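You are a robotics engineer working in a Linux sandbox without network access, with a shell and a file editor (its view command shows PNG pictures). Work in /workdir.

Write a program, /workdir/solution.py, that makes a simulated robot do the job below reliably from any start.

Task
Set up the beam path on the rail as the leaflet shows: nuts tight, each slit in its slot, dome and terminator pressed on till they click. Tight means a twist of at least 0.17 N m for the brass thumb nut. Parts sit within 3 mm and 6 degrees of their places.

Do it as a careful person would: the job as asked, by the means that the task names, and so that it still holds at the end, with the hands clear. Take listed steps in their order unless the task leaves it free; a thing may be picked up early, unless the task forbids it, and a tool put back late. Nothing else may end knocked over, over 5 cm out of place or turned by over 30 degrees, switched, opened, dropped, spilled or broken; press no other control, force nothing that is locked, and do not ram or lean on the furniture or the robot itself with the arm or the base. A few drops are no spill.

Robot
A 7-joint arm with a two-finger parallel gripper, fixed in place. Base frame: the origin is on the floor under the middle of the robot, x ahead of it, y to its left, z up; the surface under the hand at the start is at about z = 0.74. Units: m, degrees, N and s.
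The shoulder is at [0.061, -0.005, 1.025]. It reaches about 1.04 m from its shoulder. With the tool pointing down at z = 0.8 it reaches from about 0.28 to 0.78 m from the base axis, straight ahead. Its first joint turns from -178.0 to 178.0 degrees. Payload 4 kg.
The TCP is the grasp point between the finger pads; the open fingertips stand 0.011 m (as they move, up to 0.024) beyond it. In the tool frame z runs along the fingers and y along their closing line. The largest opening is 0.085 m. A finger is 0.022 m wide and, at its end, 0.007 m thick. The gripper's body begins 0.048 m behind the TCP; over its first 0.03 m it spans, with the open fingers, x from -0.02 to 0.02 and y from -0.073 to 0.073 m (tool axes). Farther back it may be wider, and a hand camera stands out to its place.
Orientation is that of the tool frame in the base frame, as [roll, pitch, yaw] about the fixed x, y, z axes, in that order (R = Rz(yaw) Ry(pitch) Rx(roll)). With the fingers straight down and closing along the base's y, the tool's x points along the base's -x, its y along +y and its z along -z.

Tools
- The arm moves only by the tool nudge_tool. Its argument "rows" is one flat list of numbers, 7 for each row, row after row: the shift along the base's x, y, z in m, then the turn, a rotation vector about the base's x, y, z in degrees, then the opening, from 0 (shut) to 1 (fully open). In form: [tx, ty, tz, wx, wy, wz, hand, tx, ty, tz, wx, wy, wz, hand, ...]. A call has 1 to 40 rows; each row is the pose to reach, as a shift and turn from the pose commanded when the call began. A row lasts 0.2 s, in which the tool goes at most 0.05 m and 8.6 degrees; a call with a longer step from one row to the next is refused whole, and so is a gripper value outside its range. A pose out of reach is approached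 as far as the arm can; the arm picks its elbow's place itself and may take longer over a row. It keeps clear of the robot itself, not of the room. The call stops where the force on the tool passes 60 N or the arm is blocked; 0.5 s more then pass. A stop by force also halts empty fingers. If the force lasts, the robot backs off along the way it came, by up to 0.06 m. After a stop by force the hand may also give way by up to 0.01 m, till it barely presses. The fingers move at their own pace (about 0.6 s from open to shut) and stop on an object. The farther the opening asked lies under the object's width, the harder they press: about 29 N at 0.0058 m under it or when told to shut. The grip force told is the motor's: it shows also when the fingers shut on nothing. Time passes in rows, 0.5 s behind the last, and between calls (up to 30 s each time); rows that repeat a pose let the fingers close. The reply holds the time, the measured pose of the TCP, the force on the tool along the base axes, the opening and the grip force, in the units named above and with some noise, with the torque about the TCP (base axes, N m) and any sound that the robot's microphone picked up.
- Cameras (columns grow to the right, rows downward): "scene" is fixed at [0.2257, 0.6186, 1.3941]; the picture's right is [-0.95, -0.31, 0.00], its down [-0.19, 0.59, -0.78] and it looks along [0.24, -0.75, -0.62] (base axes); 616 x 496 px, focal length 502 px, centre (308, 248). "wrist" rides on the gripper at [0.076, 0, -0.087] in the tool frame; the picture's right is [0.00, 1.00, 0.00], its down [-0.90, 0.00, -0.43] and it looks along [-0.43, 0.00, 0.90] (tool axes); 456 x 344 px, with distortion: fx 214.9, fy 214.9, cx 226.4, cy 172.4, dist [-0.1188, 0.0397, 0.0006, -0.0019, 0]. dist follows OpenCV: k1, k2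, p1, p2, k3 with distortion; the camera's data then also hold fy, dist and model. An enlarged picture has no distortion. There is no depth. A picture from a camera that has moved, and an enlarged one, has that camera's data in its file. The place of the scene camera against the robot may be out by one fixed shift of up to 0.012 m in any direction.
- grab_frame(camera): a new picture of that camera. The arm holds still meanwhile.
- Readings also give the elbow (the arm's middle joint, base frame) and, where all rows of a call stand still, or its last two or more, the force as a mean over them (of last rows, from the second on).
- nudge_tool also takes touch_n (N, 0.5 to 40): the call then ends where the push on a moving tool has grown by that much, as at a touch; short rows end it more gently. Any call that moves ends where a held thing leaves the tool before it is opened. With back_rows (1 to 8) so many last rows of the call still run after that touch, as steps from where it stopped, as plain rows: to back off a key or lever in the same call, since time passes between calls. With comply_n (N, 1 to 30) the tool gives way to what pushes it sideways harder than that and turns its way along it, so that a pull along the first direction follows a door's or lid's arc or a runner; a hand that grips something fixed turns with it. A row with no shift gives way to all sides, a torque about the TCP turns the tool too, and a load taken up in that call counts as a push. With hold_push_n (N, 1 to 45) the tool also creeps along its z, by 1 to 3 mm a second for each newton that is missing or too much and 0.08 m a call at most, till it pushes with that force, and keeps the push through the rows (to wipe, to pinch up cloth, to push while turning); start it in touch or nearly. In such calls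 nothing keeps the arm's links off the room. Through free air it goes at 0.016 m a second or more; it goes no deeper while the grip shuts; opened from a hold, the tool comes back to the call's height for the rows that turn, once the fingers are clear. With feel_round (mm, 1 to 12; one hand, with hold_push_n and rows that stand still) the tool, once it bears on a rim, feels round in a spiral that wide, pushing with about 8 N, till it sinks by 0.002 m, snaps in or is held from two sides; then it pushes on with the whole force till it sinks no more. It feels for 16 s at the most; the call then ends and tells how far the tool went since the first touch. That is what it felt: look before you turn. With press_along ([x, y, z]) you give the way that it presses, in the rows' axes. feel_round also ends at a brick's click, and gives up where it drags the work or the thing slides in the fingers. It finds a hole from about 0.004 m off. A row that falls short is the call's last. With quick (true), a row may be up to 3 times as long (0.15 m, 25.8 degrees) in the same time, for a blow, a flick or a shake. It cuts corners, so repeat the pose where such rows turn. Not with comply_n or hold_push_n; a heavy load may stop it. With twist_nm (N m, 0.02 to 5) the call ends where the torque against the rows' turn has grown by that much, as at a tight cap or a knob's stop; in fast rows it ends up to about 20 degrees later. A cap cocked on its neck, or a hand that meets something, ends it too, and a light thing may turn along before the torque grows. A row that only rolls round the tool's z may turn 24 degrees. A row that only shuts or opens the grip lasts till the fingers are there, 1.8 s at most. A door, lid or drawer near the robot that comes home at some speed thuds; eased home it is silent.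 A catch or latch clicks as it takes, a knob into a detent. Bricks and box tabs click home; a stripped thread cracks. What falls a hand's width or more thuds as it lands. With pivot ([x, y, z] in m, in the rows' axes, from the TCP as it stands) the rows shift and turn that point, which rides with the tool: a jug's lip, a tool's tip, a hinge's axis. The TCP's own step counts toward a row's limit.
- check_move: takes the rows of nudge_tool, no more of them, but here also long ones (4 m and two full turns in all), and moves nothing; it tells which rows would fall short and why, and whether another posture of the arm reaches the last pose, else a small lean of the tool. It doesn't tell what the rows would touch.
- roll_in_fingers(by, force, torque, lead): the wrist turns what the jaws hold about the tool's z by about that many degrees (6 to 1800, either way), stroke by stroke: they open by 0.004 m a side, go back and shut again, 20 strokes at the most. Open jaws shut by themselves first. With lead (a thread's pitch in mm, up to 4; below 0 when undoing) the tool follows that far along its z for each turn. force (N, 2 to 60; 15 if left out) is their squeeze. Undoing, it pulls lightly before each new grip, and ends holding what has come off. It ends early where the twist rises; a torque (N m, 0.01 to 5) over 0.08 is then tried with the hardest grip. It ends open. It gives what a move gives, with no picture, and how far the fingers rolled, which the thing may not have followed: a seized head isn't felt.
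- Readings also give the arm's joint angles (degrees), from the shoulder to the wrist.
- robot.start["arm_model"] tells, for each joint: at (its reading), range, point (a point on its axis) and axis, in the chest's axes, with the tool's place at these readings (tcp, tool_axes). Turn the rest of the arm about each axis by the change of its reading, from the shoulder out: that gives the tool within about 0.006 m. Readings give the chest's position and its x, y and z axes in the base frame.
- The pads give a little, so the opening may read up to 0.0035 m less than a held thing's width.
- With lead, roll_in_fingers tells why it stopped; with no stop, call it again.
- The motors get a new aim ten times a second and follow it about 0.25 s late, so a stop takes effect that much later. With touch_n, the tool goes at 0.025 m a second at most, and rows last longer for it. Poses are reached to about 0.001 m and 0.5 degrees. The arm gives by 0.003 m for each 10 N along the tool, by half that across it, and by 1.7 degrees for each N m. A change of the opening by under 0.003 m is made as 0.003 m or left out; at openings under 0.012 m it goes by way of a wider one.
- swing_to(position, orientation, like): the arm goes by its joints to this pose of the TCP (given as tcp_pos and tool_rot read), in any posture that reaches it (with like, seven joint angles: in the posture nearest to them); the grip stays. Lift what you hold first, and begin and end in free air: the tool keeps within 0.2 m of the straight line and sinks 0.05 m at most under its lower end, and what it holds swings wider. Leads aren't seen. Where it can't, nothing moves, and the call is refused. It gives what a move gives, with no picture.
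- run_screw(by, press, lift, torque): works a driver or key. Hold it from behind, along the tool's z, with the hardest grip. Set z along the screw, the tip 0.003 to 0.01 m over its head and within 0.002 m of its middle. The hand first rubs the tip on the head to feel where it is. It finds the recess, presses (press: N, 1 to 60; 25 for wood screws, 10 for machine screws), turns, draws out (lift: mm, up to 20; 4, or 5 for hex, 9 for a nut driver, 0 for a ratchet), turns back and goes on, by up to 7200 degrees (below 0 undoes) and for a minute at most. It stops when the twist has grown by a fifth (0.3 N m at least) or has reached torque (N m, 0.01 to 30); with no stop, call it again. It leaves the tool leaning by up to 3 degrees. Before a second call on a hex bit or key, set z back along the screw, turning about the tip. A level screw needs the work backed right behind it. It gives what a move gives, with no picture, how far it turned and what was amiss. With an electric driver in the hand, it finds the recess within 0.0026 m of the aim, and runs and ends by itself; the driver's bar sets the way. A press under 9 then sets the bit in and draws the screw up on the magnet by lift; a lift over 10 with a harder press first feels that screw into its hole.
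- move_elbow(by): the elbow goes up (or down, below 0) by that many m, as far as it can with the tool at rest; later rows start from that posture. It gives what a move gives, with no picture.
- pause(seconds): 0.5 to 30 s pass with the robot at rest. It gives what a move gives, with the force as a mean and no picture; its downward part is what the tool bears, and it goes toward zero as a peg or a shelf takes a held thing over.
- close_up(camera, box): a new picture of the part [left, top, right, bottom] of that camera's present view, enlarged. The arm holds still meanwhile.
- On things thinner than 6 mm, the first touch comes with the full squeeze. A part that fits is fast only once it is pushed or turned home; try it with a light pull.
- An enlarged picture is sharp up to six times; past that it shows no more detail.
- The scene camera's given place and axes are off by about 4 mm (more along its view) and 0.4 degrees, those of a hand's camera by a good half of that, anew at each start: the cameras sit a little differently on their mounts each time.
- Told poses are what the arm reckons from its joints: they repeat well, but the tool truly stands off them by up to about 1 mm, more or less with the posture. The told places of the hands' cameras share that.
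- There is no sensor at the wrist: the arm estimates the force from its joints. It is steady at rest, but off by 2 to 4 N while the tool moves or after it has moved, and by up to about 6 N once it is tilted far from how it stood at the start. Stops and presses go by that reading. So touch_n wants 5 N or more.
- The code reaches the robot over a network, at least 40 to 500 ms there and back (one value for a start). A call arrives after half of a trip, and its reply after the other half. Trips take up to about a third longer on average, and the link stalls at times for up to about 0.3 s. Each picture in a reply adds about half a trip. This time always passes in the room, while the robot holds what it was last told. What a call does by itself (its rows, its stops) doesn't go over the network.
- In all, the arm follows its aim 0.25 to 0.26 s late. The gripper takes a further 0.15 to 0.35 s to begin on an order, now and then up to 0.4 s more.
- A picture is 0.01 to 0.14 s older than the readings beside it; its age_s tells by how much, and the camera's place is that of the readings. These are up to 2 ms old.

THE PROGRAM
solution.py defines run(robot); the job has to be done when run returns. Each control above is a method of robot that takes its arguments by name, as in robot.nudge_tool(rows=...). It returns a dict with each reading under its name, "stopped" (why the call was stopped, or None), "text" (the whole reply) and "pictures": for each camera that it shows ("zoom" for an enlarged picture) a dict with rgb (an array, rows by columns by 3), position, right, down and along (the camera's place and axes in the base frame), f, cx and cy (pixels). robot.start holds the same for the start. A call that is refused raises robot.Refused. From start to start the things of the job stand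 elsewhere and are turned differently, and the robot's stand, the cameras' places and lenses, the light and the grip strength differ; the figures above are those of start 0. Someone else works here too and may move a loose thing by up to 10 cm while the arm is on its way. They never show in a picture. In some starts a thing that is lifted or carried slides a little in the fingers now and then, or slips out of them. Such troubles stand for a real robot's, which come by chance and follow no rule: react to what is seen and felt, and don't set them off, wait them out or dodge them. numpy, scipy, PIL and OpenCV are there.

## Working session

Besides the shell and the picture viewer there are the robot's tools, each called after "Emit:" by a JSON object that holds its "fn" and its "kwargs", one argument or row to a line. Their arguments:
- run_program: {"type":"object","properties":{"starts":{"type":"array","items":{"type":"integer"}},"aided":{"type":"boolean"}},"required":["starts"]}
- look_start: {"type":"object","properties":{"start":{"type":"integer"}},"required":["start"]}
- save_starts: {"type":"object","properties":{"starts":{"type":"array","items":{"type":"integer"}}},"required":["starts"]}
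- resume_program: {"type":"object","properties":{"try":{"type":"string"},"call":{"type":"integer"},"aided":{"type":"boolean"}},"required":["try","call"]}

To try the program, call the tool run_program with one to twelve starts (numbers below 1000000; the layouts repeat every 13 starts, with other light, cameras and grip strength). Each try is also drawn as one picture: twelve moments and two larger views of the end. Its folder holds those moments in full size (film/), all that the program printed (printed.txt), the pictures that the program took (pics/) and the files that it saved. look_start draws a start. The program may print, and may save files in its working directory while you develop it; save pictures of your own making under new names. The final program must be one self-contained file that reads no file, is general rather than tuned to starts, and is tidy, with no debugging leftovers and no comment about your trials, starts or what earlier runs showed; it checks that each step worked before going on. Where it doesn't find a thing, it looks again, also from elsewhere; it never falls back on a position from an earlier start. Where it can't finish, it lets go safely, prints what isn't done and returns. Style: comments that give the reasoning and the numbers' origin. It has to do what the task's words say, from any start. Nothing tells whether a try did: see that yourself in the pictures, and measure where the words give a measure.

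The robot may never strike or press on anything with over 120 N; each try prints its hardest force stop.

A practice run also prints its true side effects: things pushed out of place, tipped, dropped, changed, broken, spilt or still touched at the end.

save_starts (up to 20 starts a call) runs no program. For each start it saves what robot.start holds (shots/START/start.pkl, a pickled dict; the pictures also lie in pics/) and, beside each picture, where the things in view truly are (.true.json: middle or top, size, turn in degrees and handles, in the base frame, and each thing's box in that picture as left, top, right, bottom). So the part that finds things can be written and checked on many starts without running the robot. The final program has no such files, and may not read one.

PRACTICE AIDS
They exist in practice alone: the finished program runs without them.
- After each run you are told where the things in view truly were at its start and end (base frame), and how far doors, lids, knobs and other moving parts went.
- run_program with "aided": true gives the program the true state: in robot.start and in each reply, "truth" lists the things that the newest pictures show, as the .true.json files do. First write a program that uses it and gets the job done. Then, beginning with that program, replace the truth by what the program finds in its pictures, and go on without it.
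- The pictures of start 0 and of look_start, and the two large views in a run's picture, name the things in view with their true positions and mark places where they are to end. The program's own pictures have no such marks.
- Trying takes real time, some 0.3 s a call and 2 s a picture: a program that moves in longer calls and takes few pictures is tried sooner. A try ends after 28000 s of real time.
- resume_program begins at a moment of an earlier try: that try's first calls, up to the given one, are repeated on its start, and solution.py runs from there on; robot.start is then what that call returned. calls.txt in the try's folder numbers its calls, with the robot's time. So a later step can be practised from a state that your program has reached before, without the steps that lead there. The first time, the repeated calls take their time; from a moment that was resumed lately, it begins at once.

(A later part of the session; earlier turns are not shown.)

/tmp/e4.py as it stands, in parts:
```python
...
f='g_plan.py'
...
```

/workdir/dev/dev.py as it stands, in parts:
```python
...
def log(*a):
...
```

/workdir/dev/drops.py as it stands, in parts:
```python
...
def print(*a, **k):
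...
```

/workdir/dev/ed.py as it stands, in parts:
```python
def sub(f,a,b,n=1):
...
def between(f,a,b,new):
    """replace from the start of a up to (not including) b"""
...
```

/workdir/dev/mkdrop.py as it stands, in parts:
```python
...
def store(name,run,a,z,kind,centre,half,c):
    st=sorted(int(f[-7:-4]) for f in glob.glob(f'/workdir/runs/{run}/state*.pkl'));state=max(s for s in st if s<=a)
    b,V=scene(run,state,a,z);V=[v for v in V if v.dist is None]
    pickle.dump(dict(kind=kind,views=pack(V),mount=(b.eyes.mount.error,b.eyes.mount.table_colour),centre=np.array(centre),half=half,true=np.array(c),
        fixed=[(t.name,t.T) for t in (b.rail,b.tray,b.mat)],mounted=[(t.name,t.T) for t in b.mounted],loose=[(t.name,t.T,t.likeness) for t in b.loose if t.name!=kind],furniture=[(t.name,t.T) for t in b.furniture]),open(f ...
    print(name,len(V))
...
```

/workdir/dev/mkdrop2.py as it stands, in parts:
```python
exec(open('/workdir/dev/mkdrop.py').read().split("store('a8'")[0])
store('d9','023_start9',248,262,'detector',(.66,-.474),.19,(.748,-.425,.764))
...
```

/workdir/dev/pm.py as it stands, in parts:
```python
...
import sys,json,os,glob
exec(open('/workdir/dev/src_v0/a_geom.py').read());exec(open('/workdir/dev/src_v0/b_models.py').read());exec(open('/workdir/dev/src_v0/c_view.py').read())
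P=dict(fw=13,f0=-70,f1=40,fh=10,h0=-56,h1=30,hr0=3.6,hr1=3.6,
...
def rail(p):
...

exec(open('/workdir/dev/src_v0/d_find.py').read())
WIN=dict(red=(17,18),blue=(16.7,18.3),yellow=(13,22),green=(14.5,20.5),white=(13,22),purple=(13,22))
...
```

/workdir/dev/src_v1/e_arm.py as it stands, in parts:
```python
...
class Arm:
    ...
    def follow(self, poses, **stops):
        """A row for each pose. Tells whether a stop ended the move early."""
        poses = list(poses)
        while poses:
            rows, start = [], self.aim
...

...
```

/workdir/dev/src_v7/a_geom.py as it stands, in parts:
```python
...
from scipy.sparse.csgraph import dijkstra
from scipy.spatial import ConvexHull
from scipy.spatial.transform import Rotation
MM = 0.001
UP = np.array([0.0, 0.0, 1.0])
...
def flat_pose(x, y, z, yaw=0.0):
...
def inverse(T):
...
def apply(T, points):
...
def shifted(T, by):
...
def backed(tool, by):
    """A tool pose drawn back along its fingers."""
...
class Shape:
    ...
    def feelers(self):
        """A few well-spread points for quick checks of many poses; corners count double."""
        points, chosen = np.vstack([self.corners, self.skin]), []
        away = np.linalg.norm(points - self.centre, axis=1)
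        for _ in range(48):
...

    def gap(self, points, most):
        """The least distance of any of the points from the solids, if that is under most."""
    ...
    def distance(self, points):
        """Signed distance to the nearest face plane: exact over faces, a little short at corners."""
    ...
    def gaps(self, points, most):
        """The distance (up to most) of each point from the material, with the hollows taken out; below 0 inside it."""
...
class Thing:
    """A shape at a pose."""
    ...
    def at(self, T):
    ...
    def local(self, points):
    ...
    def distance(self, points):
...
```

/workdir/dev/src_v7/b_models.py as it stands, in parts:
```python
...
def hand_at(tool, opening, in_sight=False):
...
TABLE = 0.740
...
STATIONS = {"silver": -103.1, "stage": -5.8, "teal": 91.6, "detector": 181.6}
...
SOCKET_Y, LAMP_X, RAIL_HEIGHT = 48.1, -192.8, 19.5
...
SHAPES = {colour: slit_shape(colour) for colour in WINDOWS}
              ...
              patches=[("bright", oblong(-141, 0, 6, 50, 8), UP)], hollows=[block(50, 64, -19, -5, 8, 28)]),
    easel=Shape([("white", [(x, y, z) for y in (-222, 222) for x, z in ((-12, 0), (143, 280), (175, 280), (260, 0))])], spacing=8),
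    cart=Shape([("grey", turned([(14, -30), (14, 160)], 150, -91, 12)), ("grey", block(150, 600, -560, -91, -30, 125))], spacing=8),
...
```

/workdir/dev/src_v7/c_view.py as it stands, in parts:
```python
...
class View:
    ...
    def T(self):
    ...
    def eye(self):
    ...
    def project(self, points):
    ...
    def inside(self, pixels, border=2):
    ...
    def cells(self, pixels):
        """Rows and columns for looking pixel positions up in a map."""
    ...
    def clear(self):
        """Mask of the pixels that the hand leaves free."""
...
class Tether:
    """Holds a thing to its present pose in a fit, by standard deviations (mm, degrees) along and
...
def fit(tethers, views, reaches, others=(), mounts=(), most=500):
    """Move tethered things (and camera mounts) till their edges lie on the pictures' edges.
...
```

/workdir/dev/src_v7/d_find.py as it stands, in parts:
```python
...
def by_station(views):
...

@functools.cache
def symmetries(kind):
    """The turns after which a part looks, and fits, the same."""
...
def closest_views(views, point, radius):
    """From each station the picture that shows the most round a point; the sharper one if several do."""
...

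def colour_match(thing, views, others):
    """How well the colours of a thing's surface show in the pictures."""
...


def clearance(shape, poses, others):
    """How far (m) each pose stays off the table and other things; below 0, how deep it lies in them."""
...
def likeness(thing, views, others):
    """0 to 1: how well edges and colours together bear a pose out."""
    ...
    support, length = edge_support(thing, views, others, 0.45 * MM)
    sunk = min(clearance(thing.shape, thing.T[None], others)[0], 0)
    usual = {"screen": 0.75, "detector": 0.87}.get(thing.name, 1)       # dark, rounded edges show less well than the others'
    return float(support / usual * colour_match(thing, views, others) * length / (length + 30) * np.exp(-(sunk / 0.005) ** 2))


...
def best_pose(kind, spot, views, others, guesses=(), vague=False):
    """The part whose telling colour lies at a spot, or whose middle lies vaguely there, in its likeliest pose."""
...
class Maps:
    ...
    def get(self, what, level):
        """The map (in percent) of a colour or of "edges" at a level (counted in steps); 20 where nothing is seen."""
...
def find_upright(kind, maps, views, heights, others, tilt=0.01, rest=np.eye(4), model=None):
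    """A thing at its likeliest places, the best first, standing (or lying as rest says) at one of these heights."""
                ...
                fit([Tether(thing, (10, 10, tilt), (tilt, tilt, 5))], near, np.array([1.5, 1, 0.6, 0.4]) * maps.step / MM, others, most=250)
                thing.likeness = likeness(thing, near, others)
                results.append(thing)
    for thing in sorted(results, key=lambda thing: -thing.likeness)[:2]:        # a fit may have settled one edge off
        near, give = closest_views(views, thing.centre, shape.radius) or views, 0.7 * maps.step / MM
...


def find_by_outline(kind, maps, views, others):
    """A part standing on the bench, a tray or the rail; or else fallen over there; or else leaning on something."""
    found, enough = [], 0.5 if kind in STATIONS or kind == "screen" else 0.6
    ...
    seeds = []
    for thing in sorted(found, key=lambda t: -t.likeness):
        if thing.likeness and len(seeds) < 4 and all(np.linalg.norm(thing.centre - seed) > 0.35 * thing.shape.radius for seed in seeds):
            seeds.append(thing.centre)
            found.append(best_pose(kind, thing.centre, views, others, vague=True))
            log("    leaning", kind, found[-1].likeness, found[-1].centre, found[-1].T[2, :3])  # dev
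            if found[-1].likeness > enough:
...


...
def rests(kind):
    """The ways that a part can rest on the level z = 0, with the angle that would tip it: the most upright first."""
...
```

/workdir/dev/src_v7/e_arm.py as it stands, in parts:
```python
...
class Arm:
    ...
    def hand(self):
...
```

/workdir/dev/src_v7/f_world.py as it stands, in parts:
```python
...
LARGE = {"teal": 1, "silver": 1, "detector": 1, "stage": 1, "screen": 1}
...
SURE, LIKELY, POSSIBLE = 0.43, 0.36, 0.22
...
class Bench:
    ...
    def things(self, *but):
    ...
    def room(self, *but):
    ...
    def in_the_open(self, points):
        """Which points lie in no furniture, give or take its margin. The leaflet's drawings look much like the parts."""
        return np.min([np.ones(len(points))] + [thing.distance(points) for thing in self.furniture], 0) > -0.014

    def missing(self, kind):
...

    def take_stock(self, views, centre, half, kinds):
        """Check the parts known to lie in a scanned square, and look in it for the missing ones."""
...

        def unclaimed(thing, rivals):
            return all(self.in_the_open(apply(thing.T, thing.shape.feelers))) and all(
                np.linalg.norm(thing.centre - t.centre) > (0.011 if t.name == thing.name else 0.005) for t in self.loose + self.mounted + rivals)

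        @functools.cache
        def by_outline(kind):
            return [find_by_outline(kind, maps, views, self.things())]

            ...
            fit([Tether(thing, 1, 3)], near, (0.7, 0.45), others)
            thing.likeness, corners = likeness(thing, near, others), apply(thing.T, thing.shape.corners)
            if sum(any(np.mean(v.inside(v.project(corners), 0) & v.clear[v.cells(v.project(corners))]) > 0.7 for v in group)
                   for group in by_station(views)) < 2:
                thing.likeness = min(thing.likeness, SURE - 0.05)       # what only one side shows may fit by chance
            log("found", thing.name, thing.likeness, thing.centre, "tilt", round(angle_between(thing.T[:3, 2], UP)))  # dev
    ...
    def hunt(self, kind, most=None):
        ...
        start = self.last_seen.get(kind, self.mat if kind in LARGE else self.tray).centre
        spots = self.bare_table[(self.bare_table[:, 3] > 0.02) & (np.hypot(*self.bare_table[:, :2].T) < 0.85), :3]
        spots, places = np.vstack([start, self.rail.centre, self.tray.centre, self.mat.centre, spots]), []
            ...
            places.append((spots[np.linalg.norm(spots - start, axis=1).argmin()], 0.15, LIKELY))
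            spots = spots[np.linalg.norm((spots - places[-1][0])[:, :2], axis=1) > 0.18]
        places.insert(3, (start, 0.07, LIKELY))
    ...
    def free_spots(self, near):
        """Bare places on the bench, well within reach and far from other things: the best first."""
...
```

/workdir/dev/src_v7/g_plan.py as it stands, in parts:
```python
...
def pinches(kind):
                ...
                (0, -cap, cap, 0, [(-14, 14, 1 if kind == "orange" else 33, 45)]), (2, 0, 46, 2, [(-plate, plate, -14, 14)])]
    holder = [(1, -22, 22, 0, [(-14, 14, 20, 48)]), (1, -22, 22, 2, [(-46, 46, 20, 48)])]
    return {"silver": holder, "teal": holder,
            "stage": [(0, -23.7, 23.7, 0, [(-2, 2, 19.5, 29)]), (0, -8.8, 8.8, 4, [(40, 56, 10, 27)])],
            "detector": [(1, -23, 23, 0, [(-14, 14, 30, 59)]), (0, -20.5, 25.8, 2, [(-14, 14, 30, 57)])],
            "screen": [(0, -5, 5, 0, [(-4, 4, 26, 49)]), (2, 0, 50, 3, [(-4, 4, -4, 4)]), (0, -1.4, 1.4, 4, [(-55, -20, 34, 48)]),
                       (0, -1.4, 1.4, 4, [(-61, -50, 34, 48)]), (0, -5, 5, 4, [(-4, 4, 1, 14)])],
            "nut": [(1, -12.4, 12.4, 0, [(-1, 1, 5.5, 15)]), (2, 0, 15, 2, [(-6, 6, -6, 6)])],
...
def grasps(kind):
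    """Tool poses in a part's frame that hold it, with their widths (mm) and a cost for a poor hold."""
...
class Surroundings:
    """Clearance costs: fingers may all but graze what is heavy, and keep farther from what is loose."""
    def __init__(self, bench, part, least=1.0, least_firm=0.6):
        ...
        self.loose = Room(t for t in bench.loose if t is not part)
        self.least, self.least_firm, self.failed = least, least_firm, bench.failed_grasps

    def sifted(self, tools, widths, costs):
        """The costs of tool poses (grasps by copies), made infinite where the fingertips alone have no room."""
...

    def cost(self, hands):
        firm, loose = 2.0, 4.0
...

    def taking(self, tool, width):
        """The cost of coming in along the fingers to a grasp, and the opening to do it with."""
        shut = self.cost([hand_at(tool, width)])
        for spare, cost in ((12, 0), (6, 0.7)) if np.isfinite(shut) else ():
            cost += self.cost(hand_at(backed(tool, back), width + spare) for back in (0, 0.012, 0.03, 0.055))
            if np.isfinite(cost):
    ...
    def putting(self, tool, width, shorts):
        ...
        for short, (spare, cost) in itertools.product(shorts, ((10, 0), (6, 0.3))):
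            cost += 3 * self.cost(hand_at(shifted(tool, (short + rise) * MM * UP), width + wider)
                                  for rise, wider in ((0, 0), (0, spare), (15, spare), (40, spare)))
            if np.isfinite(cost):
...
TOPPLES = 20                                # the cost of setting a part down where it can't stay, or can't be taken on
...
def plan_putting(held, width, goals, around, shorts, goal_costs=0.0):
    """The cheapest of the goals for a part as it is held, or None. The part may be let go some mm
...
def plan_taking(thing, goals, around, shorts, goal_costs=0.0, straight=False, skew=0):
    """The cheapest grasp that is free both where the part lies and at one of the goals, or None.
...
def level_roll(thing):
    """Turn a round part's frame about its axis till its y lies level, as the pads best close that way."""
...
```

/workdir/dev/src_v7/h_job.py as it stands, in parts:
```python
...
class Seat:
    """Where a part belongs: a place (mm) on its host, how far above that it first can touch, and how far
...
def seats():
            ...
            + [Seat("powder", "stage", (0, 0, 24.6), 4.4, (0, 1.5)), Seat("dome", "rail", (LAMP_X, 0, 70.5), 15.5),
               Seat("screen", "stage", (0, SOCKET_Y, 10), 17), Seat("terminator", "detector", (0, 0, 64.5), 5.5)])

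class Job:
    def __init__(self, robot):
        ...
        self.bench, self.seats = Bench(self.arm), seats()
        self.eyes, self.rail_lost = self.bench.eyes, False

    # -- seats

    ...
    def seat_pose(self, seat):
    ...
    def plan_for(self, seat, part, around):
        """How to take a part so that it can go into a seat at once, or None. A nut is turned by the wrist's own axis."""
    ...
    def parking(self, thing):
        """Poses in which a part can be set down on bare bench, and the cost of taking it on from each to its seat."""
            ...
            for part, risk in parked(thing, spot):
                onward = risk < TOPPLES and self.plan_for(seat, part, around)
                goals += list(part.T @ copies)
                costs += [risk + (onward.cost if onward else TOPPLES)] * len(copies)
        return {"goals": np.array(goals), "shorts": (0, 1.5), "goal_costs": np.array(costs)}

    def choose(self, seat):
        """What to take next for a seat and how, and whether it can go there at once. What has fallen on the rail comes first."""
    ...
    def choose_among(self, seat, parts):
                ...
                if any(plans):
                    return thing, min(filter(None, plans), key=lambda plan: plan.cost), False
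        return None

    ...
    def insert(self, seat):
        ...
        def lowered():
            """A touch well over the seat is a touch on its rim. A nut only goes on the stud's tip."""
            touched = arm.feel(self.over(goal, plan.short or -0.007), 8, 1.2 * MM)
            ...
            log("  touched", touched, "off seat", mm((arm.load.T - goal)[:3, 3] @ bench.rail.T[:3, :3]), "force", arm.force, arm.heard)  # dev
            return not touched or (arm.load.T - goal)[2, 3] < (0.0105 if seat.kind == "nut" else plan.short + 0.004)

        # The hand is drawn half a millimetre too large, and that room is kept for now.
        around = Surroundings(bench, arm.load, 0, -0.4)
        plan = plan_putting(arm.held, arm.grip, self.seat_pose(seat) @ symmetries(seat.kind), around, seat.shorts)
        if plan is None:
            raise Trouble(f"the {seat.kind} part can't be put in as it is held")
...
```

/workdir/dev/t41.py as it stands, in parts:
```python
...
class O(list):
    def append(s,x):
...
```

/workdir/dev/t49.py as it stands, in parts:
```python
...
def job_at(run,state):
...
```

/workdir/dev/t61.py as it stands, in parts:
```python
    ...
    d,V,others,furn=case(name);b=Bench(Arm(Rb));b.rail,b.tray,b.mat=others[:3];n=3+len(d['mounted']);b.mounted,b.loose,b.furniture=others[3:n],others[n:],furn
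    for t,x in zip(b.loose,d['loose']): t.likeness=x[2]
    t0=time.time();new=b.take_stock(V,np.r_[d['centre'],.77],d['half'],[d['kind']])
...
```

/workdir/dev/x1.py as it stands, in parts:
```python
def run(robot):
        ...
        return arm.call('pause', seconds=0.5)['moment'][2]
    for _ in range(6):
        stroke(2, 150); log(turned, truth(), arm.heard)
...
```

```bash
cd /workdir && export OMP_NUM_THREADS=1 OPENBLAS_NUM_THREADS=1; cat > /tmp/e1.py <<'E'
exec(open('/workdir/dev/ed.py').read())
sub('g_plan.py','''(0, -1.4, 1.4, 4, [(-61, -50, 34, 48)]), (0, -5, 5, 4, [(-4, 4, 1, 14)])],''',
 '''(0, -1.4, 1.4, 4, [(-61, -50, 34, 48)]), (0, -5, 5, 4, [(-4, 4, 1, 14)]), (1, -5, 5, 2, [(-4, 4, 18, 33)])],''')
sub('h_job.py','''Seat("screen", "stage", (0, SOCKET_Y, 10), 17), Seat("terminator", "detector", (0, 0, 64.5), 5.5)])''',
 '''Seat("screen", "stage", (0, SOCKET_Y, 10), 17, (0, 2, 5, 8)), Seat("terminator", "detector", (0, 0, 64.5), 5.5)])''')
sub('h_job.py','''            """A touch well over the seat is a touch on its rim. A nut only goes on the stud's tip."""''',
 '''            """A touch higher up than the part may be let go is a touch on the seat's rim. A nut only goes on the stud's tip."""''')
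sub('h_job.py','''(0.0105 if seat.kind == "nut" else plan.short + 0.004)''','''(0.0105 if seat.kind == "nut" else max(plan.short + 0.004, seat.shorts[-1] * MM))''')
sub('h_job.py','''        # The hand is drawn half a millimetre too large, and that room is kept for now.
        around = Surroundings(bench, arm.load, 0, -0.4)
        plan = plan_putting(arm.held, arm.grip, self.seat_pose(seat) @ symmetries(seat.kind), around, seat.shorts)
''','''        # The hand is drawn half a millimetre too large, and that room may be used up if the part lies off the plan.
        plan = next(filter(None, (plan_putting(arm.held, arm.grip, self.seat_pose(seat) @ symmetries(seat.kind),
                                               Surroundings(bench, arm.load, 0, least), seat.shorts) for least in (0.3, -0.4))), None)
''')
sub('a_geom.py','''        """A few well-spread points for quick checks of many poses; corners count double."""
        points, chosen = np.vstack([self.corners, self.skin]), []
''','''        """A few well-spread points of the material, for quick checks of many poses; corners count double."""
        points, chosen = np.vstack([self.corners, self.skin[self.gaps(self.skin - 0.2 * MM * self.skin_normals, MM) < 0]]), []
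''')
sub('d_find.py','''    sunk = min(clearance(thing.shape, thing.T[None], others)[0], 0)
''','''    # A large part could swallow a small one without any of its own feelers meeting it.
    sunk = min([0, clearance(thing.shape, thing.T[None], others)[0]]
               + [thing.shape.gaps(thing.local(apply(o.T, o.shape.feelers)), 0).min() + MM for o in others if o.shape.radius < 0.1])
''')
sub('d_find.py','''def find_by_outline(kind, maps, views, others):
    """A part standing on the bench, a tray or the rail; or else fallen over there; or else leaning on something."""''',
'''def find_by_outline(kind, maps, views, others, hints):
    """A part standing on the bench, a tray or the rail; or else fallen over there; or else leaning on something,
    near some hints or where it half fitted."""''')
sub('d_find.py','''    for thing in sorted(found, key=lambda t: -t.likeness):
        if thing.likeness and len(seeds) < 4 and all(np.linalg.norm(thing.centre - seed) > 0.35 * thing.shape.radius for seed in seeds):
            seeds.append(thing.centre)
            found.append(best_pose(kind, thing.centre, views, others, vague=True))
''','''    for spot in hints + [t.centre for t in sorted(found, key=lambda t: -t.likeness) if t.likeness]:
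        if len(seeds) < 4 + len(hints) and all(np.linalg.norm(spot - seed) > 0.35 * SHAPES[kind].radius for seed in seeds):
            seeds.append(spot)
            found.append(best_pose(kind, spot, views, others, vague=True))
''')
sub('f_world.py','''            return [find_by_outline(kind, maps, views, self.things())]''','''            return [find_by_outline(kind, maps, views, self.things(), self.newly_covered(maps) * (kind in LARGE))]''')
sub('f_world.py','''    def take_stock(self, views, centre, half, kinds):''','''    def newly_covered(self, maps):
        """Up to two places where something unknown and large now hides bench top that was bare."""
        level = round(0.02 / maps.step)
        points = maps.ground.reshape(-1, 3) + level * maps.step * UP
        bare = self.bare_table[KDTree(self.bare_table[:, :2]).query(points[:, :2])[1], 3] > 0.01
        bare &= np.min([t.distance(points) for t in self.things()], 0) > 0.012
        covered = (np.float32(maps.get("clear", level)) - maps.get("table", level)) * bare.reshape(maps.allowed.shape)
        covered, spots = ndimage.gaussian_filter(covered, 0.012 / maps.step).ravel(), []
        while covered.max() > 30 and len(spots) < 2:        # percent
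            spots.append(points[covered.argmax()])
            log("  covered", covered.max(), spots[-1])  # dev
            covered *= np.linalg.norm(points - spots[-1], axis=1) > 0.06
        return spots

    def take_stock(self, views, centre, half, kinds):''')
sub('a_geom.py','from scipy.spatial import ConvexHull','from scipy.spatial import ConvexHull, KDTree')
sub('f_world.py','''(np.hypot(*self.bare_table[:, :2].T) < 0.85), :3]''','''(np.hypot(*self.bare_table[:, :2].T) < 0.9), :3]''')
sub('f_world.py','''axis=1) > 0.18]''','''axis=1) > 0.16]''')
sub('b_models.py','((-12, 0), (143, 280), (175, 280), (260, 0))','((-5, 0), (143, 280), (175, 280), (260, 0))')
sub('f_world.py',' > -0.014\n',' > -0.008\n')
E
python3 /tmp/e1.py; python3 - <<'E'
import re
s=open('/workdir/dev/mkdrop.py').read()
s=s.replace("true=np.array(c),","true=np.array(c),bare=b.bare_table,")
open('/workdir/dev/mkdrop.py','w').write(s)
s=open('/workdir/dev/t61.py').read()
s=s.replace("    for t,x in","    b.bare_table=d['bare'];log('CASE',name)\n    for t,x in")
open('/workdir/dev/t61.py','w').write(s)
E
python3 dev/mkdrop.py >/dev/null; python3 dev/mkdrop2.py > /dev/null; rm -f /tmp/off/log.txt; (python3 dev/t61.py d9 d8 d11 n9c n9d a8 b8 > /tmp/o1 &  python3 dev/t61.py a10 a6 b6 c6 n8 n9a n9b > /tmp/o2; wait); cat /tmp/o1 /tmp/o2; grep "CASE\|covered" /tmp/off/log.txt
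```

```text
d9 detector [(0.64, np.float64(1.3))] 24s
d8 detector [] 14s
d11 detector [] 20s
n9c detector [(0.25, np.float64(1023.9))] 51s
n9d detector [(0.26, np.float64(938.6))] 34s
a8 stage [(0.5, np.float64(1.0))] 30s
b8 stage [(0.5, np.float64(0.7))] 32s
a10 stage [(0.59, np.float64(0.5))] 18s
a6 stage [(0.74, np.float64(0.6))] 3s
b6 detector [(0.5, np.float64(0.5))] 42s
c6 screen [(0.52, np.float64(0.6))] 18s
n8 stage [] 26s
n9a silver [(0.26, np.float64(1012.1))] 34s
n9b silver [(0.38, np.float64(999.4))] 26s
[0 0s] CASE a10
[0 0s] CASE d9
[0 0s]   covered 63.222168 [0.684 0.061 0.76 ]
[0 0s]   covered 57.097202 [ 0.406 -0.021  0.76 ]
[0 1s]   covered 94.18568 [ 0.745 -0.402  0.76 ]
[0 1s]   covered 82.30097 [ 0.775 -0.454  0.76 ]
[0 18s] CASE a6
[0 19s]   covered 78.05063 [0.7   0.041 0.76 ]
[0 19s]   covered 37.60079 [ 0.437 -0.017  0.76 ]
[0 21s] CASE b6
[0 22s]   covered 66.92985 [ 0.605 -0.407  0.76 ]
[0 22s]   covered 35.348816 [ 0.708 -0.235  0.76 ]
[0 24s] CASE d8
[0 25s]   covered 84.12056 [ 0.84 -0.25  0.76]
[0 25s]   covered 47.920673 [ 0.872 -0.198  0.76 ]
[0 38s] CASE d11
[0 38s]   covered 62.186695 [ 0.737 -0.022  0.76 ]
[0 57s] CASE n9c
[0 59s]   covered 32.087082 [ 0.337 -0.524  0.76 ]
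[0 63s] CASE c6
[0 64s]   covered 46.55471 [0.698 0.043 0.76 ]
[0 64s]   covered 37.938305 [0.735 0.108 0.76 ]
[0 82s] CASE n8
[0 82s]   covered 39.189342 [ 0.876 -0.189  0.76 ]
[0 82s]   covered 37.970634 [ 0.961 -0.214  0.76 ]
[0 108s] CASE n9a
[0 109s] CASE n9d
[0 142s] CASE n9b
[0 142s]   covered 35.482544 [ 0.452 -0.403  0.76 ]
[0 142s]   covered 31.30227 [ 0.607 -0.448  0.76 ]
[0 143s] CASE a8
[0 144s]   covered 74.49047 [0.569 0.054 0.76 ]
[0 144s]   covered 42.840725 [0.516 0.084 0.76 ]
[0 173s] CASE b8
[0 174s]   covered 71.2149 [0.555 0.067 0.76 ]
[0 174s]   covered 41.563984 [0.57  0.272 0.76 ]
```

```bash
cd /workdir && export OMP_NUM_THREADS=1 OPENBLAS_NUM_THREADS=1; rm -f /tmp/off/log.txt; python3 dev/t61.py d11; cut -c1-150 /tmp/off/log.txt; awk -F'[][ ]' '($2==167)' runs/023_start11/log.txt | cut -c1-150; python3 dev/t53.py d11
```

```text
d11 detector [] 23s
[0 0s] CASE d11
[0 0s] confirm screen was 0.571 now 0.525 moved [-0.2  0.9 -0.6] 1.78
[0 1s]   covered 62.186695 [ 0.737 -0.022  0.76 ]
[0 3s]     outline detector [0. 0. 1.] 0.134 [0.574 0.177 0.774]
[0 6s]     outline detector [-0.781  0.     0.625] 0.197 [0.488 0.045 0.789]
[0 8s]     outline detector [1. 0. 0.] 0.415 [0.545 0.18  0.77 ]
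[0 9s]     outline detector [-1.  0.  0.] 0.228 [0.575 0.181 0.765]
[0 11s]     outline detector [-0.    -0.949 -0.316] 0.166 [0.564 0.17  0.804]
[0 13s]     outline detector [ 0.     0.743 -0.67 ] 0.157 [0.657 0.163 0.771]
[0 15s]     outline detector [-0.557  0.    -0.831] 0.334 [0.659 0.165 0.786]
[0 17s]     outline detector [-0.    -0.53  -0.848] 0.18 [0.64  0.139 0.792]
[0 18s]     outline detector [-0. -0. -1.] 0.266 [0.639 0.154 0.796]
[0 23s]     leaning detector 0.53 [ 0.733 -0.065  0.78 ] [-0.617 -0.268 -0.74 ]
[0 23s]   candidates [('detector', 0.53)]
[0 23s]   candidates [('detector', 0.53)]
[0 23s]   candidates [('detector', 0.53)]
[167 475s] confirm screen was 0.571 now 0.525 moved [-0.2  0.9 -0.6] 1.78
[167 478s]     outline detector [0. 0. 1.] 0.133 [0.574 0.177 0.774]
[167 480s]     outline detector [-0.781  0.     0.625] 0.195 [0.488 0.044 0.789]
[167 482s]     outline detector [1. 0. 0.] 0.415 [0.545 0.18  0.77 ]
[167 483s]     outline detector [-1.  0.  0.] 0.228 [0.575 0.181 0.765]
[167 485s]     outline detector [-0.    -0.949 -0.316] 0.165 [0.564 0.17  0.803]
[167 487s]     outline detector [ 0.     0.743 -0.67 ] 0.155 [0.657 0.162 0.771]
[167 488s]     outline detector [-0.557  0.    -0.831] 0.334 [0.659 0.165 0.786]
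[167 490s]     outline detector [-0.    -0.53  -0.848] 0.178 [0.641 0.138 0.792]
[167 491s]     outline detector [-0. -0. -1.] 0.266 [0.639 0.154 0.796]
[167 497s]     leaning detector 0.414 [0.545 0.18  0.77 ] [ 1.    -0.002  0.002]
[167 499s]     leaning detector 0.218 [0.647 0.135 0.8  ] [-0.696  0.011 -0.718]
[167 503s]     leaning detector 0.209 [0.671 0.131 0.793] [-0.087  0.014 -0.996]
[167 507s]     leaning detector 0.188 [0.667 0.165 0.772] [-0.618  0.005 -0.786]
[167 507s]   candidates [('detector', 0.41)]
[167 507s]   candidates [('detector', 0.41)]
[167 507s]   candidates [('detector', 0.41)]
[167 507s] found detector 0.414 [0.545 0.18  0.77 ] tilt 90
d11 0.42 [0.545 0.18  0.77 ] [ 1. -0.  0.] 6s
```

```bash
cd /workdir && export OMP_NUM_THREADS=1 OPENBLAS_NUM_THREADS=1; cat > /tmp/e2.py <<'E'
exec(open('/workdir/dev/ed.py').read())
between('d_find.py','def find_by_outline(','@functools.cache\ndef rests','''def find_by_outline(kind, maps, views, others, hints, rating):
    """The best-rated part standing on the bench, a tray or the rail; or else fallen over there; or else leaning
    on something, near some hints or where it half fitted."""
    found, seeds, enough = [], [], 0.5 if kind in STATIONS or kind == "screen" else 0.6
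    for rest in [np.eye(4)] + [rest for rest, _ in rests(kind) if rest[2, 2] < 0.99]:
        fits = find_upright(kind, maps, views, TABLE + np.array([8, 0, RAIL_HEIGHT]) * MM, others, 3, rest)
        thing = max(fits, key=rating)
        near = closest_views(views, thing.centre, thing.shape.radius) or views
        fit([Tether(thing, 2, 3)], near, (1.2, 0.8, 0.6, 0.45), others)
        thing.likeness = likeness(thing, near, others)
        log("    outline", kind, rest[2, :3], thing.likeness, rating(thing), thing.centre)  # dev
        if rating(thing) > enough:
            return thing
        found += fits
    for spot in hints + [t.centre for t in sorted(filter(rating, found), key=rating, reverse=True)]:
        if len(seeds) < 4 + len(hints) and all(np.linalg.norm(spot - seed) > 0.35 * SHAPES[kind].radius for seed in seeds):
            seeds.append(spot)
            found.append(best_pose(kind, spot, views, others, vague=True))
            log("    leaning", kind, found[-1].likeness, rating(found[-1]), found[-1].centre, found[-1].T[2, :3])  # dev
            if rating(found[-1]) > enough:
                break
    return max(found, key=rating)


''')
sub('d_find.py','''def colour_match(''','''def shares_shown(thing, views):
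    """For each station, the most of a thing that lies in one picture, clear of the hand."""
    corners = apply(thing.T, thing.shape.corners)
    return np.array([max(np.mean(v.inside(v.project(corners), 0) & v.clear[v.cells(v.project(corners))]) for v in group)
                     for group in by_station(views)])


def colour_match(''')
sub('f_world.py','''            return all(self.in_the_open(apply(thing.T, thing.shape.feelers))) and all(
                np.linalg.norm(thing.centre - t.centre) > (0.011 if t.name == thing.name else 0.005) for t in self.loose + self.mounted + rivals)
''','''            return all(self.in_the_open(apply(thing.T, thing.shape.feelers))) and all(
                np.linalg.norm(thing.centre - t.centre) > (0.011 if t.name == thing.name else 0.005) for t in self.loose + self.mounted + rivals)

        def rating(thing):                  # the less of a thing shows, the more easily it fits by chance
            return thing.likeness * min(shares_shown(thing, views).sum() / 1.6, 1) ** 0.5 * unclaimed(thing, [])
''')
sub('f_world.py','''self.newly_covered(maps) * (kind in LARGE))]''','''self.newly_covered(maps) if kind in LARGE else [], rating)]''')
between('f_world.py','''            thing.likeness, corners = likeness(thing, near, others), apply''','''                thing.likeness = min(thing.likeness, SURE - 0.05)''','''            thing.likeness = likeness(thing, near, others)
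            if sum(shares_shown(thing, views) > 0.7) < 2:
''')
sub('f_world.py','''        bare &= np.min([t.distance(points) for t in self.things()], 0) > 0.012''','''        bare &= np.min([t.distance(points) for t in self.room().things], 0) > 0.012''')
E
python3 /tmp/e2.py; rm -f /tmp/off/log.txt; (python3 dev/t61.py d9 d8 d11 n9c n9d a8 b8 > /tmp/o1 &  python3 dev/t61.py a10 a6 b6 c6 n8 n9a n9b > /tmp/o2; wait); cat /tmp/o1 /tmp/o2; grep -c "covered" /tmp/off/log.txt
```

```text
d9 detector [(0.64, np.float64(1.3))] 27s
d8 detector [(0.38, np.float64(307.1))] 50s
d11 detector [(0.41, np.float64(0.5))] 37s
n9c detector [(0.25, np.float64(1023.9))] 59s
n9d detector [(0.26, np.float64(938.6))] 42s
a8 stage [(0.5, np.float64(1.0))] 36s
b8 stage [(0.5, np.float64(0.7))] 37s
a10 stage [(0.59, np.float64(0.5))] 21s
a6 stage [(0.74, np.float64(0.6))] 3s
b6 detector [(0.5, np.float64(0.5))] 47s
c6 screen [(0.52, np.float64(0.6))] 20s
n8 stage [(0.27, np.float64(1162.8))] 26s
n9a silver [(0.26, np.float64(1012.1))] 40s
n9b silver [(0.38, np.float64(999.4))] 33s
17
```

```bash
cd /workdir && cat > dev/t68.py <<'E'
# every rest of every kind, on the bench: how many parks till it can go to its seat?
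__name__='x';exec(open('/workdir/dev/t49.py').read())
run,kinds=sys.argv[1],sys.argv[2].split(',')
states=sorted(int(f[-7:-4]) for f in glob.glob(f'/workdir/runs/{run}*/state*.pkl'))
rng=np.random.default_rng(0)
for kind in kinds:
    for st in states:
        job=job_at(run,st);seat=next(s for s in job.seats if s.part is None)
        if seat.kind==kind: break
    else: print('no state',kind);continue
    b=job.bench;b.loose=[t for t in b.loose if t.name!=kind];keep_=list(b.loose);out=[]
    for rest,tip in rests(kind):
      for rep in range(2):
        spots=list(itertools.islice(b.free_spots(b.rail.centre),4));t=Thing(kind,SHAPES[kind],flat_pose(*spots[rng.integers(4)],rng.uniform(0,360))@rest);t.likeness=.6
        b.loose=keep_+[t];trace=[];t0=time.time()
        for n in range(4):
            try: thing,plan,direct=job.choose(seat)
            except Trouble as e: trace.append('NONE');break
            trace.append(round(float(plan.cost),1))
            if direct: break
            held=thing.at(inverse(plan.grasp)@plan.skew) ; b.loose.remove(thing)
            p=plan_putting(held,plan.width,around=Surroundings(b,thing),**job.parking(thing));thing.T=p.goal;b.loose.append(thing)
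        else: trace.append('LOOP')
        out.append(trace)
      print(run,kind,rest[2,:3].round(2),round(tip),out[-2:],'%.0fs'%(time.time()-t0),flush=True)
E
export OMP_NUM_THREADS=1 OPENBLAS_NUM_THREADS=1; (timeout 560 python3 dev/t68.py 023_start10 screen,powder,dome,terminator,nut,red,orange > /tmp/o1 2>&1 & timeout 560 python3 dev/t68.py 020_start57 screen,silver,stage,detector > /tmp/o2 2>&1; wait); cat /tmp/o1 /tmp/o2
```

```text
023_start10 screen [0.   0.5  0.87] 8 [[8.0], [3.8]] 0s
023_start10 screen [-0. -1.  0.] 14 [[23.9, 24.3, 24.3, 24.3, 'LOOP'], [24.3, 24.3, 24.3, 24.3, 'LOOP']] 102s
023_start10 screen [1.   0.06 0.  ] 59 [[13.2], [21.3, 3.9]] 26s
023_start10 screen [-1.    0.06  0.  ] 59 [[17.3, 4.3], [26.8, 17.1, 4.3]] 49s
023_start10 screen [-0.    0.02 -1.  ] 11 [[23.5, 23.3, 23.3, 23.3, 'LOOP'], [23.3, 23.6, 23.6, 23.6, 'LOOP']] 111s
023_start10 powder [0. 0. 1.] 68 [[2.8], [2.9]] 1s
020_start57 screen [0.   0.5  0.87] 8 [[2.8], [2.8]] 0s
020_start57 screen [-0. -1.  0.] 14 [[9.2], [9.2]] 0s
020_start57 screen [1.   0.06 0.  ] 59 [[13.2, 2.8], [26.8, 13.2, 2.9]] 23s
020_start57 screen [-1.    0.06  0.  ] 59 [[15.5, 2.8], [13.2, 2.8]] 12s
020_start57 screen [-0.    0.02 -1.  ] 11 [[16.8, 7.8], [18.5, 8.6]] 10s
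020_start57 silver [0. 0. 1.] 27 [[1.9, 1.0], [1.0]] 0s
020_start57 silver [1. 0. 0.] 20 [[6.1], [6.0, 5.3]] 6s
020_start57 silver [-1.  0.  0.] 20 [[5.6, 1.5], [6.0, 1.5]] 8s
020_start57 silver [0.81 0.59 0.  ] 13 [[8.1, 5.3], [8.4]] 0s
020_start57 silver [-0.81  0.59  0.  ] 13 [[23.1, 5.8, 1.1], [23.1, 5.8, 1.1]] 14s
Traceback (most recent call last):
  File "/workdir/dev/src/e_arm.py", line 125, in call
    reply = getattr(self.robot, name)(**arguments)
            ~~~~~~~^^^^^^^^^^^^^^^^^^
AttributeError: type object 'Rb' has no attribute 'nudge_tool'

During handling of the above exception, another exception occurred:

Traceback (most recent call last):
  File "/workdir/dev/t68.py", line 17, in <module>
    try: thing,plan,direct=job.choose(seat)
                           ~~~~~~~~~~^^^^^^
  File "/workdir/dev/src/h_job.py", line 95, in choose
    bench.phantoms += bench.reconsider(own[0], SURE)
                      ~~~~~~~~~~~~~~~~^^^^^^^^^^^^^^
  File "/workdir/dev/src/f_world.py", line 270, in reconsider
    poor = [t for t in self.inspect(thing) if t.likeness < least]
                       ~~~~~~~~~~~~^^^^^^^
  File "/workdir/dev/src/f_world.py", line 260, in inspect
    views = self.scan(centre, thing.shape.radius + 0.012)
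  File "/workdir/dev/src/f_world.py", line 162, in scan
    self.arm.travel(tool, room, WIDE_OPEN)
    ~~~~~~~~~~~~~~~^^^^^^^^^^^^^^^^^^^^^^^
  File "/workdir/dev/src/e_arm.py", line 232, in travel
    if self.flipped or not go() or self.flipped:
                           ~~^^
  File "/workdir/dev/src/e_arm.py", line 228, in go
    self.move(*legs)
    ~~~~~~~~~^^^^^^^
  File "/workdir/dev/src/e_arm.py", line 166, in move
    if self.follow(poses[:-1]):
       ~~~~~~~~~~~^^^^^^^^^^^^
  File "/workdir/dev/src/e_arm.py", line 153, in follow
    self.call("nudge_tool", rows=np.round(rows, 5).ravel().tolist(), **options)
    ~~~~~~~~~^^^^^^^^^^^^^^^^^^^^^^^^^^^^^^^^^^^^^^^^^^^^^^^^^^^^^^^^^^^^^^^^^^
  File "/workdir/dev/src/e_arm.py", line 126, in call
    except self.robot.Refused as refusal:
           ^^^^^^^^^^^^^^^^^^
AttributeError: type object 'Rb' has no attribute 'Refused'
```

```bash
cd /workdir && cat > /tmp/e3.py <<'E'
exec(open('/workdir/dev/ed.py').read())
sub('h_job.py','''                onward = risk < TOPPLES and self.plan_for(seat, part, around)
                goals += list(part.T @ copies)
                costs += [risk + (onward.cost if onward else TOPPLES)] * len(copies)
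''','''                onward = risk < TOPPLES and self.plan_for(seat, part, around)
                # If it takes more than one new grasp, lay it in a way that it has not lain in yet, and the more upright the better.
                tried = sum(((t.T @ copies)[:, 2, :3] @ part.T[2, :3]).max() > 0.96 for t in self.set_aside if t.name == part.name)
                goals += list(part.T @ copies)
                costs += [risk + (onward.cost if onward else TOPPLES + 12 * tried + 3 * (1 - part.T[2, 2]))] * len(copies)
''')
sub('h_job.py','''        self.eyes, self.rail_lost = self.bench.eyes, False
''','''        self.eyes, self.rail_lost = self.bench.eyes, False
        self.set_aside = []                     # parts as they lay when they could not go straight to their seats
''')
sub('h_job.py','''                    return thing, min(filter(None, plans), key=lambda plan: plan.cost), False
''','''                    self.set_aside.append(thing.at(thing.T))
                    return thing, min(filter(None, plans), key=lambda plan: plan.cost), False
''')
s=open('/workdir/dev/t68.py').read()
s=s.replace("b=job.bench;b.loose=","b=job.bench;b.reconsider=lambda *a:[];b.loose=").replace("trace=[];","trace=[];job.set_aside=[];").replace("range(4):","range(6):").replace("for rest,tip in rests(kind):","for rest,tip in rests(kind)[int(os.environ.get('FROM',0)):]:")
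open('/workdir/dev/t68.py','w').write(s)
E
python3 /tmp/e3.py; export OMP_NUM_THREADS=1 OPENBLAS_NUM_THREADS=1; (FROM=1 timeout 570 python3 dev/t68.py 023_start10 powder,dome,terminator,nut,red,orange,screen > /tmp/o1 2>&1 & FROM=1 timeout 570 python3 dev/t68.py 020_start57 silver,stage,detector > /tmp/o2 2>&1; wait); cat /tmp/o1 /tmp/o2
```

```text
020_start57 silver [1. 0. 0.] 20 [[6.1], [5.8, 5.3]] 7s
020_start57 silver [-1.  0.  0.] 20 [[6.6, 1.0], [7.1, 1.0]] 7s
020_start57 silver [0.81 0.59 0.  ] 13 [[8.1, 5.3], [6.3]] 0s
020_start57 silver [-0.81  0.59  0.  ] 13 [[7.2, 1.0], [8.0, 1.1]] 8s
020_start57 silver [ 0.   -0.91 -0.41] 20 [['NONE'], ['NONE']] 3s
020_start57 silver [-0. -0. -1.] 41 [[11.4, 5.5], [30.3, 6.5, 1.1]] 15s
020_start57 stage [0.88 0.   0.48] 15 [['NONE'], [10.2]] 0s
020_start57 stage [-0.88  0.    0.48] 15 [[9.1], ['NONE']] 15s
020_start57 stage [-0.   -1.   -0.03] 7 [[6.1], [6.2]] 0s
020_start57 stage [-0. -0. -1.] 52 [[14.7, 6.2], [15.8, 6.8]] 21s
020_start57 detector [-0.78  0.    0.62] 8 [[2.9], [3.0]] 0s
020_start57 detector [1. 0. 0.] 38 [[7.2, 1.0], [25.0, 5.9, 1.0]] 18s
020_start57 detector [-1.  0.  0.] 30 [[6.8, 2.4], [4.9, 2.8]] 9s
020_start57 detector [-0.   -0.95 -0.32] 23 [[13.3, 8.3], [12.7, 9.0]] 9s
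020_start57 detector [ 0.    0.74 -0.67] 16 [[20.3, 9.0], [29.1, 12.3, 5.0]] 18s
020_start57 detector [-0.56  0.   -0.83] 7 [[8.5, 5.8], [7.6, 2.8]] 9s
020_start57 detector [-0.   -0.53 -0.85] 7 [[13.3, 9.1], [13.3, 9.1]] 9s
020_start57 detector [-0. -0. -1.] 7 [[12.6, 5.8], [14.7, 9.0]] 9s
```

```bash
cd /workdir && cat > /tmp/e4.py <<'E'
exec(open('/workdir/dev/ed.py').read())
sub('g_plan.py','''    holder = [(1, -22, 22, 0, [(-14, 14, 20, 48)]), (1, -22, 22, 2, [(-46, 46, 20, 48)])]
''','''    foot = (0, -13, 13, 6, [(-69, -35, 1, 7)])
    holder = [(1, -22, 22, 0, [(-14, 14, 20, 48)]), (1, -22, 22, 2, [(-46, 46, 20, 48)]), (2, 0, 48, 4, [(-12, 12, -21, 21)]), foot]
''')
sub('g_plan.py','''"stage": [(0, -23.7, 23.7, 0, [(-2, 2, 19.5, 29)]), (0, -8.8, 8.8, 4, [(40, 56, 10, 27)])],''',
 '''"stage": [(0, -23.7, 23.7, 0, [(-2, 2, 19.5, 29)]), (1, -23.7, 23.7, 3, [(-2, 2, 19.5, 29)]),
                      (0, -8.8, 8.8, 4, [(40, 56, 10, 27)]), foot],''')
sub('g_plan.py','''(0, -20.5, 25.8, 2, [(-14, 14, 30, 57)])],''','''(0, -20.5, 25.8, 2, [(-14, 14, 30, 57)]), foot],''')
E
python3 /tmp/e4.py; cat > dev/t69.py <<'E'
__name__='x';exec(open('/workdir/dev/t49.py').read())
import cProfile,pstats,signal
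run='023_start10';kind='powder'
for st in sorted(int(f[-7:-4]) for f in glob.glob(f'/workdir/runs/{run}*/state*.pkl')):
    job=job_at(run,st);seat=next(s for s in job.seats if s.part is None)
    if seat.kind==kind: break
b=job.bench;b.loose=[t for t in b.loose if t.name!=kind];print([(r[2,:3],t) for r,t in rests(kind)],len(grasps(kind)[0]))
spot=next(b.free_spots(b.rail.centre));print(spot)
for yaw in (0,45,90):
    t=Thing(kind,SHAPES[kind],flat_pose(*spot,yaw)@rests(kind)[1][0]);level_roll(t);t0=time.time();p=job.plan_for(seat,t,Surroundings(b,t));print(yaw,p and p.cost,time.time()-t0)
def al(*a): raise KeyboardInterrupt
signal.signal(signal.SIGALRM,al);signal.alarm(100);pr=cProfile.Profile();pr.enable()
try:
    k=job.parking(t);print(k['goals'].shape,np.unique(k['goal_costs'].round(1)));print(plan_taking(t,around=Surroundings(b,t),**k).cost)
except KeyboardInterrupt: pass
pr.disable();pstats.Stats(pr).sort_stats('cumtime').print_stats(12)
E
export OMP_NUM_THREADS=1 OPENBLAS_NUM_THREADS=1; (python3 dev/t69.py > /tmp/o1 2>&1 & FROM=1 timeout 400 python3 dev/t68.py 020_start57 silver,stage > /tmp/o2 2>&1; wait); cut -c1-160 /tmp/o1 /tmp/o2
```

```text
[(array([0., 0., 1.]), np.float64(68.12304631809285)), (array([0.996, 0.087, 0.   ]), np.float64(4.999733539471704)), (array([-0., -0., -1.]), np.float64(68.123
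[ 0.336 -0.24   0.74 ]
0 None 6.891192436218262
45 8.864689258198474 9.723790168762207
90 8.864689258198474 6.677985906600952
         17238663 function calls (17238662 primitive calls) in 100.000 seconds

   Ordered by: cumulative time
   List reduced from 157 to 12 due to restriction <12>

   ncalls  tottime  percall  cumtime  percall filename:lineno(function)
       21    0.001    0.000  198.163    9.436 /workdir/dev/src/h_job.py:72(plan_for)
     3405    0.044    0.000  100.780    0.030 /workdir/dev/src/g_plan.py:126(cheapest)
       21    0.051    0.002   99.988    4.761 /workdir/dev/src/g_plan.py:147(plan_taking)
    48502    0.108    0.000   98.648    0.002 /workdir/dev/src/g_plan.py:91(cost)
    65002    1.018    0.000   97.999    0.002 /workdir/dev/src/e_arm.py:304(gap)
    11001    0.018    0.000   92.436    0.008 /workdir/dev/src/g_plan.py:166(<lambda>)
    11001    0.176    0.000   92.418    0.008 /workdir/dev/src/g_plan.py:110(putting)
   347263   42.553    0.000   86.407    0.000 /workdir/dev/src/a_geom.py:223(gap)
  3042528   45.639    0.000   45.639    0.000 {method 'reduce' of 'numpy.ufunc' objects}
  1970443    0.713    0.000   40.381    0.000 {method 'all' of 'numpy.ndarray' objects}
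     2555    0.004    0.000    6.466    0.003 /workdir/dev/src/g_plan.py:165(<lambda>)


020_start57 silver [1. 0. 0.] 20 [[6.1], [5.8, 5.3]] 12s
020_start57 silver [-1.  0.  0.] 20 [[6.6, 1.0], [7.1, 1.0]] 12s
020_start57 silver [0.81 0.59 0.  ] 13 [[8.1, 5.3], [6.3]] 0s
020_start57 silver [-0.81  0.59  0.  ] 13 [[7.2, 1.0], [8.0, 1.1]] 11s
020_start57 silver [ 0.   -0.91 -0.41] 20 [[25.4, 19.8, 8.2], [14.5, 5.5]] 10s
020_start57 silver [-0. -0. -1.] 41 [[11.4, 5.3], [21.7, 6.3]] 10s
020_start57 stage [0.88 0.   0.48] 15 [[8.9, 2.0], [10.2]] 0s
020_start57 stage [-0.88  0.    0.48] 15 [[8.3], [7.2]] 0s
020_start57 stage [-0.   -1.   -0.03] 7 [[6.1], [6.2]] 0s
020_start57 stage [-0. -0. -1.] 52 [[14.7, 6.2], [15.8, 6.8]] 10s
```

```bash
cd /workdir && cat > /tmp/e5.py <<'E'
exec(open('/workdir/dev/ed.py').read())
sub('g_plan.py','''        self.least, self.least_firm, self.failed = least, least_firm, bench.failed_grasps
''','''        self.least, self.least_firm, self.failed = least, least_firm, bench.failed_grasps
        self.checked = {}                       # the same poses at a seat come up for each way that a part might be parked
''')
between('g_plan.py','''    def cost(self, hands):''','''    def taking(self''','''    def cost(self, poses):
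        """The cost of the hand's passing through some (tool pose, opening)."""
        poses = list(poses)
        key = tuple((tool.tobytes(), opening) for tool, opening in poses)
        if key not in self.checked:
            firm, loose = 2.0, 4.0
            for hand in itertools.starmap(hand_at, poses):
                if firm > self.least_firm and loose >= self.least:
                    firm = self.firm.gap(hand, firm * MM) / MM
                    loose = self.loose.gap(hand, loose * MM) / MM if firm > self.least_firm else loose
            self.checked[key] = 0.3 * (2 - firm) ** 2 + 0.15 * (4 - loose) ** 2 if firm > self.least_firm and loose >= self.least else np.inf
        return self.checked[key]

''')
sub('g_plan.py','shut = self.cost([hand_at(tool, width)])','shut = self.cost([(tool, width)])')
sub('g_plan.py','cost += self.cost(hand_at(backed(tool, back), width + spare) for back in (0, 0.012, 0.03, 0.055))','cost += self.cost([(backed(tool, back), width + spare) for back in (0, 0.012, 0.03, 0.055)])')
sub('g_plan.py','''            cost += 3 * self.cost(hand_at(shifted(tool, (short + rise) * MM * UP), width + wider)
                                  for rise, wider in ((0, 0), (0, spare), (15, spare), (40, spare)))''','''            cost += 3 * self.cost([(shifted(tool, (short + rise) * MM * UP), width + wider)
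                                   for rise, wider in ((0, 0), (0, spare), (15, spare), (40, spare))])''')
sub('g_plan.py','''        poses = list(poses)
''','')
E
python3 /tmp/e5.py; export OMP_NUM_THREADS=1 OPENBLAS_NUM_THREADS=1; (FROM=1 timeout 570 python3 dev/t68.py 023_start10 powder,dome,terminator > /tmp/o1 2>&1 & FROM=1 timeout 570 python3 dev/t68.py 023_start10 screen,nut,red,orange > /tmp/o2 2>&1; wait); cat /tmp/o1 /tmp/o2
```

```text
023_start10 powder [1.   0.09 0.  ] 5 [[11.7, 8.9], [12.0, 8.9]] 55s
023_start10 powder [-0. -0. -1.] 68 [[19.2, 8.9], [19.2, 8.9]] 54s
023_start10 dome [1.  0.1 0. ] 6 [[7.7], [10.7, 7.7]] 10s
023_start10 dome [ 0.14  0.01 -0.99] 4 [[13.5, 7.7], [13.8, 7.7]] 10s
023_start10 terminator [0.99 0.13 0.  ] 7 [[12.2], [7.6]] 0s
023_start10 terminator [-0. -0. -1.] 28 [[17.5, 7.3], [20.3, 7.3]] 5s
023_start10 screen [-0. -1.  0.] 14 [[26.9, 36.8, 29.3, 41.3, 53.3, 59.3, 'LOOP'], [26.9, 36.8, 29.3, 41.3, 53.3, 59.3, 'LOOP']] 70s
023_start10 screen [1.   0.06 0.  ] 59 [[29.8, 15.6, 4.3], [29.8, 15.6, 4.3]] 21s
023_start10 screen [-1.    0.06  0.  ] 59 [[15.5, 4.1], [29.9, 15.7, 4.1]] 21s
023_start10 screen [-0.    0.02 -1.  ] 11 [[29.3, 37.4, 15.6, 4.3], [29.3, 35.3, 26.9, 39.3, 51.3, 63.3, 'LOOP']] 67s
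023_start10 nut [0.71 0.07 0.71] 4 [[7.1, 2.7], [5.9]] 0s
023_start10 nut [1.  0.1 0. ] 6 [[8.9, 4.7], [8.8, 4.7]] 2s
023_start10 nut [-0. -0. -1.] 64 [[30.9, 42.9, 54.9, 66.9, 78.9, 90.9, 'LOOP'], [31.1, 43.1, 55.1, 67.1, 79.1, 91.1, 'LOOP']] 9s
023_start10 red [1.   0.   0.08] 57 [[8.9], [8.9]] 0s
023_start10 red [-0.    1.    0.01] 11 [[26.3, 36.6, 28.4, 40.4, 52.4, 64.4, 'LOOP'], [26.3, 36.0, 28.4, 40.4, 52.4, 64.4, 'LOOP']] 47s
023_start10 red [-0. -0. -1.] 10 [[28.4, 40.4, 52.4, 64.4, 76.4, 88.4, 'LOOP'], [28.4, 40.4, 52.4, 64.4, 76.4, 88.4, 'LOOP']] 51s
```

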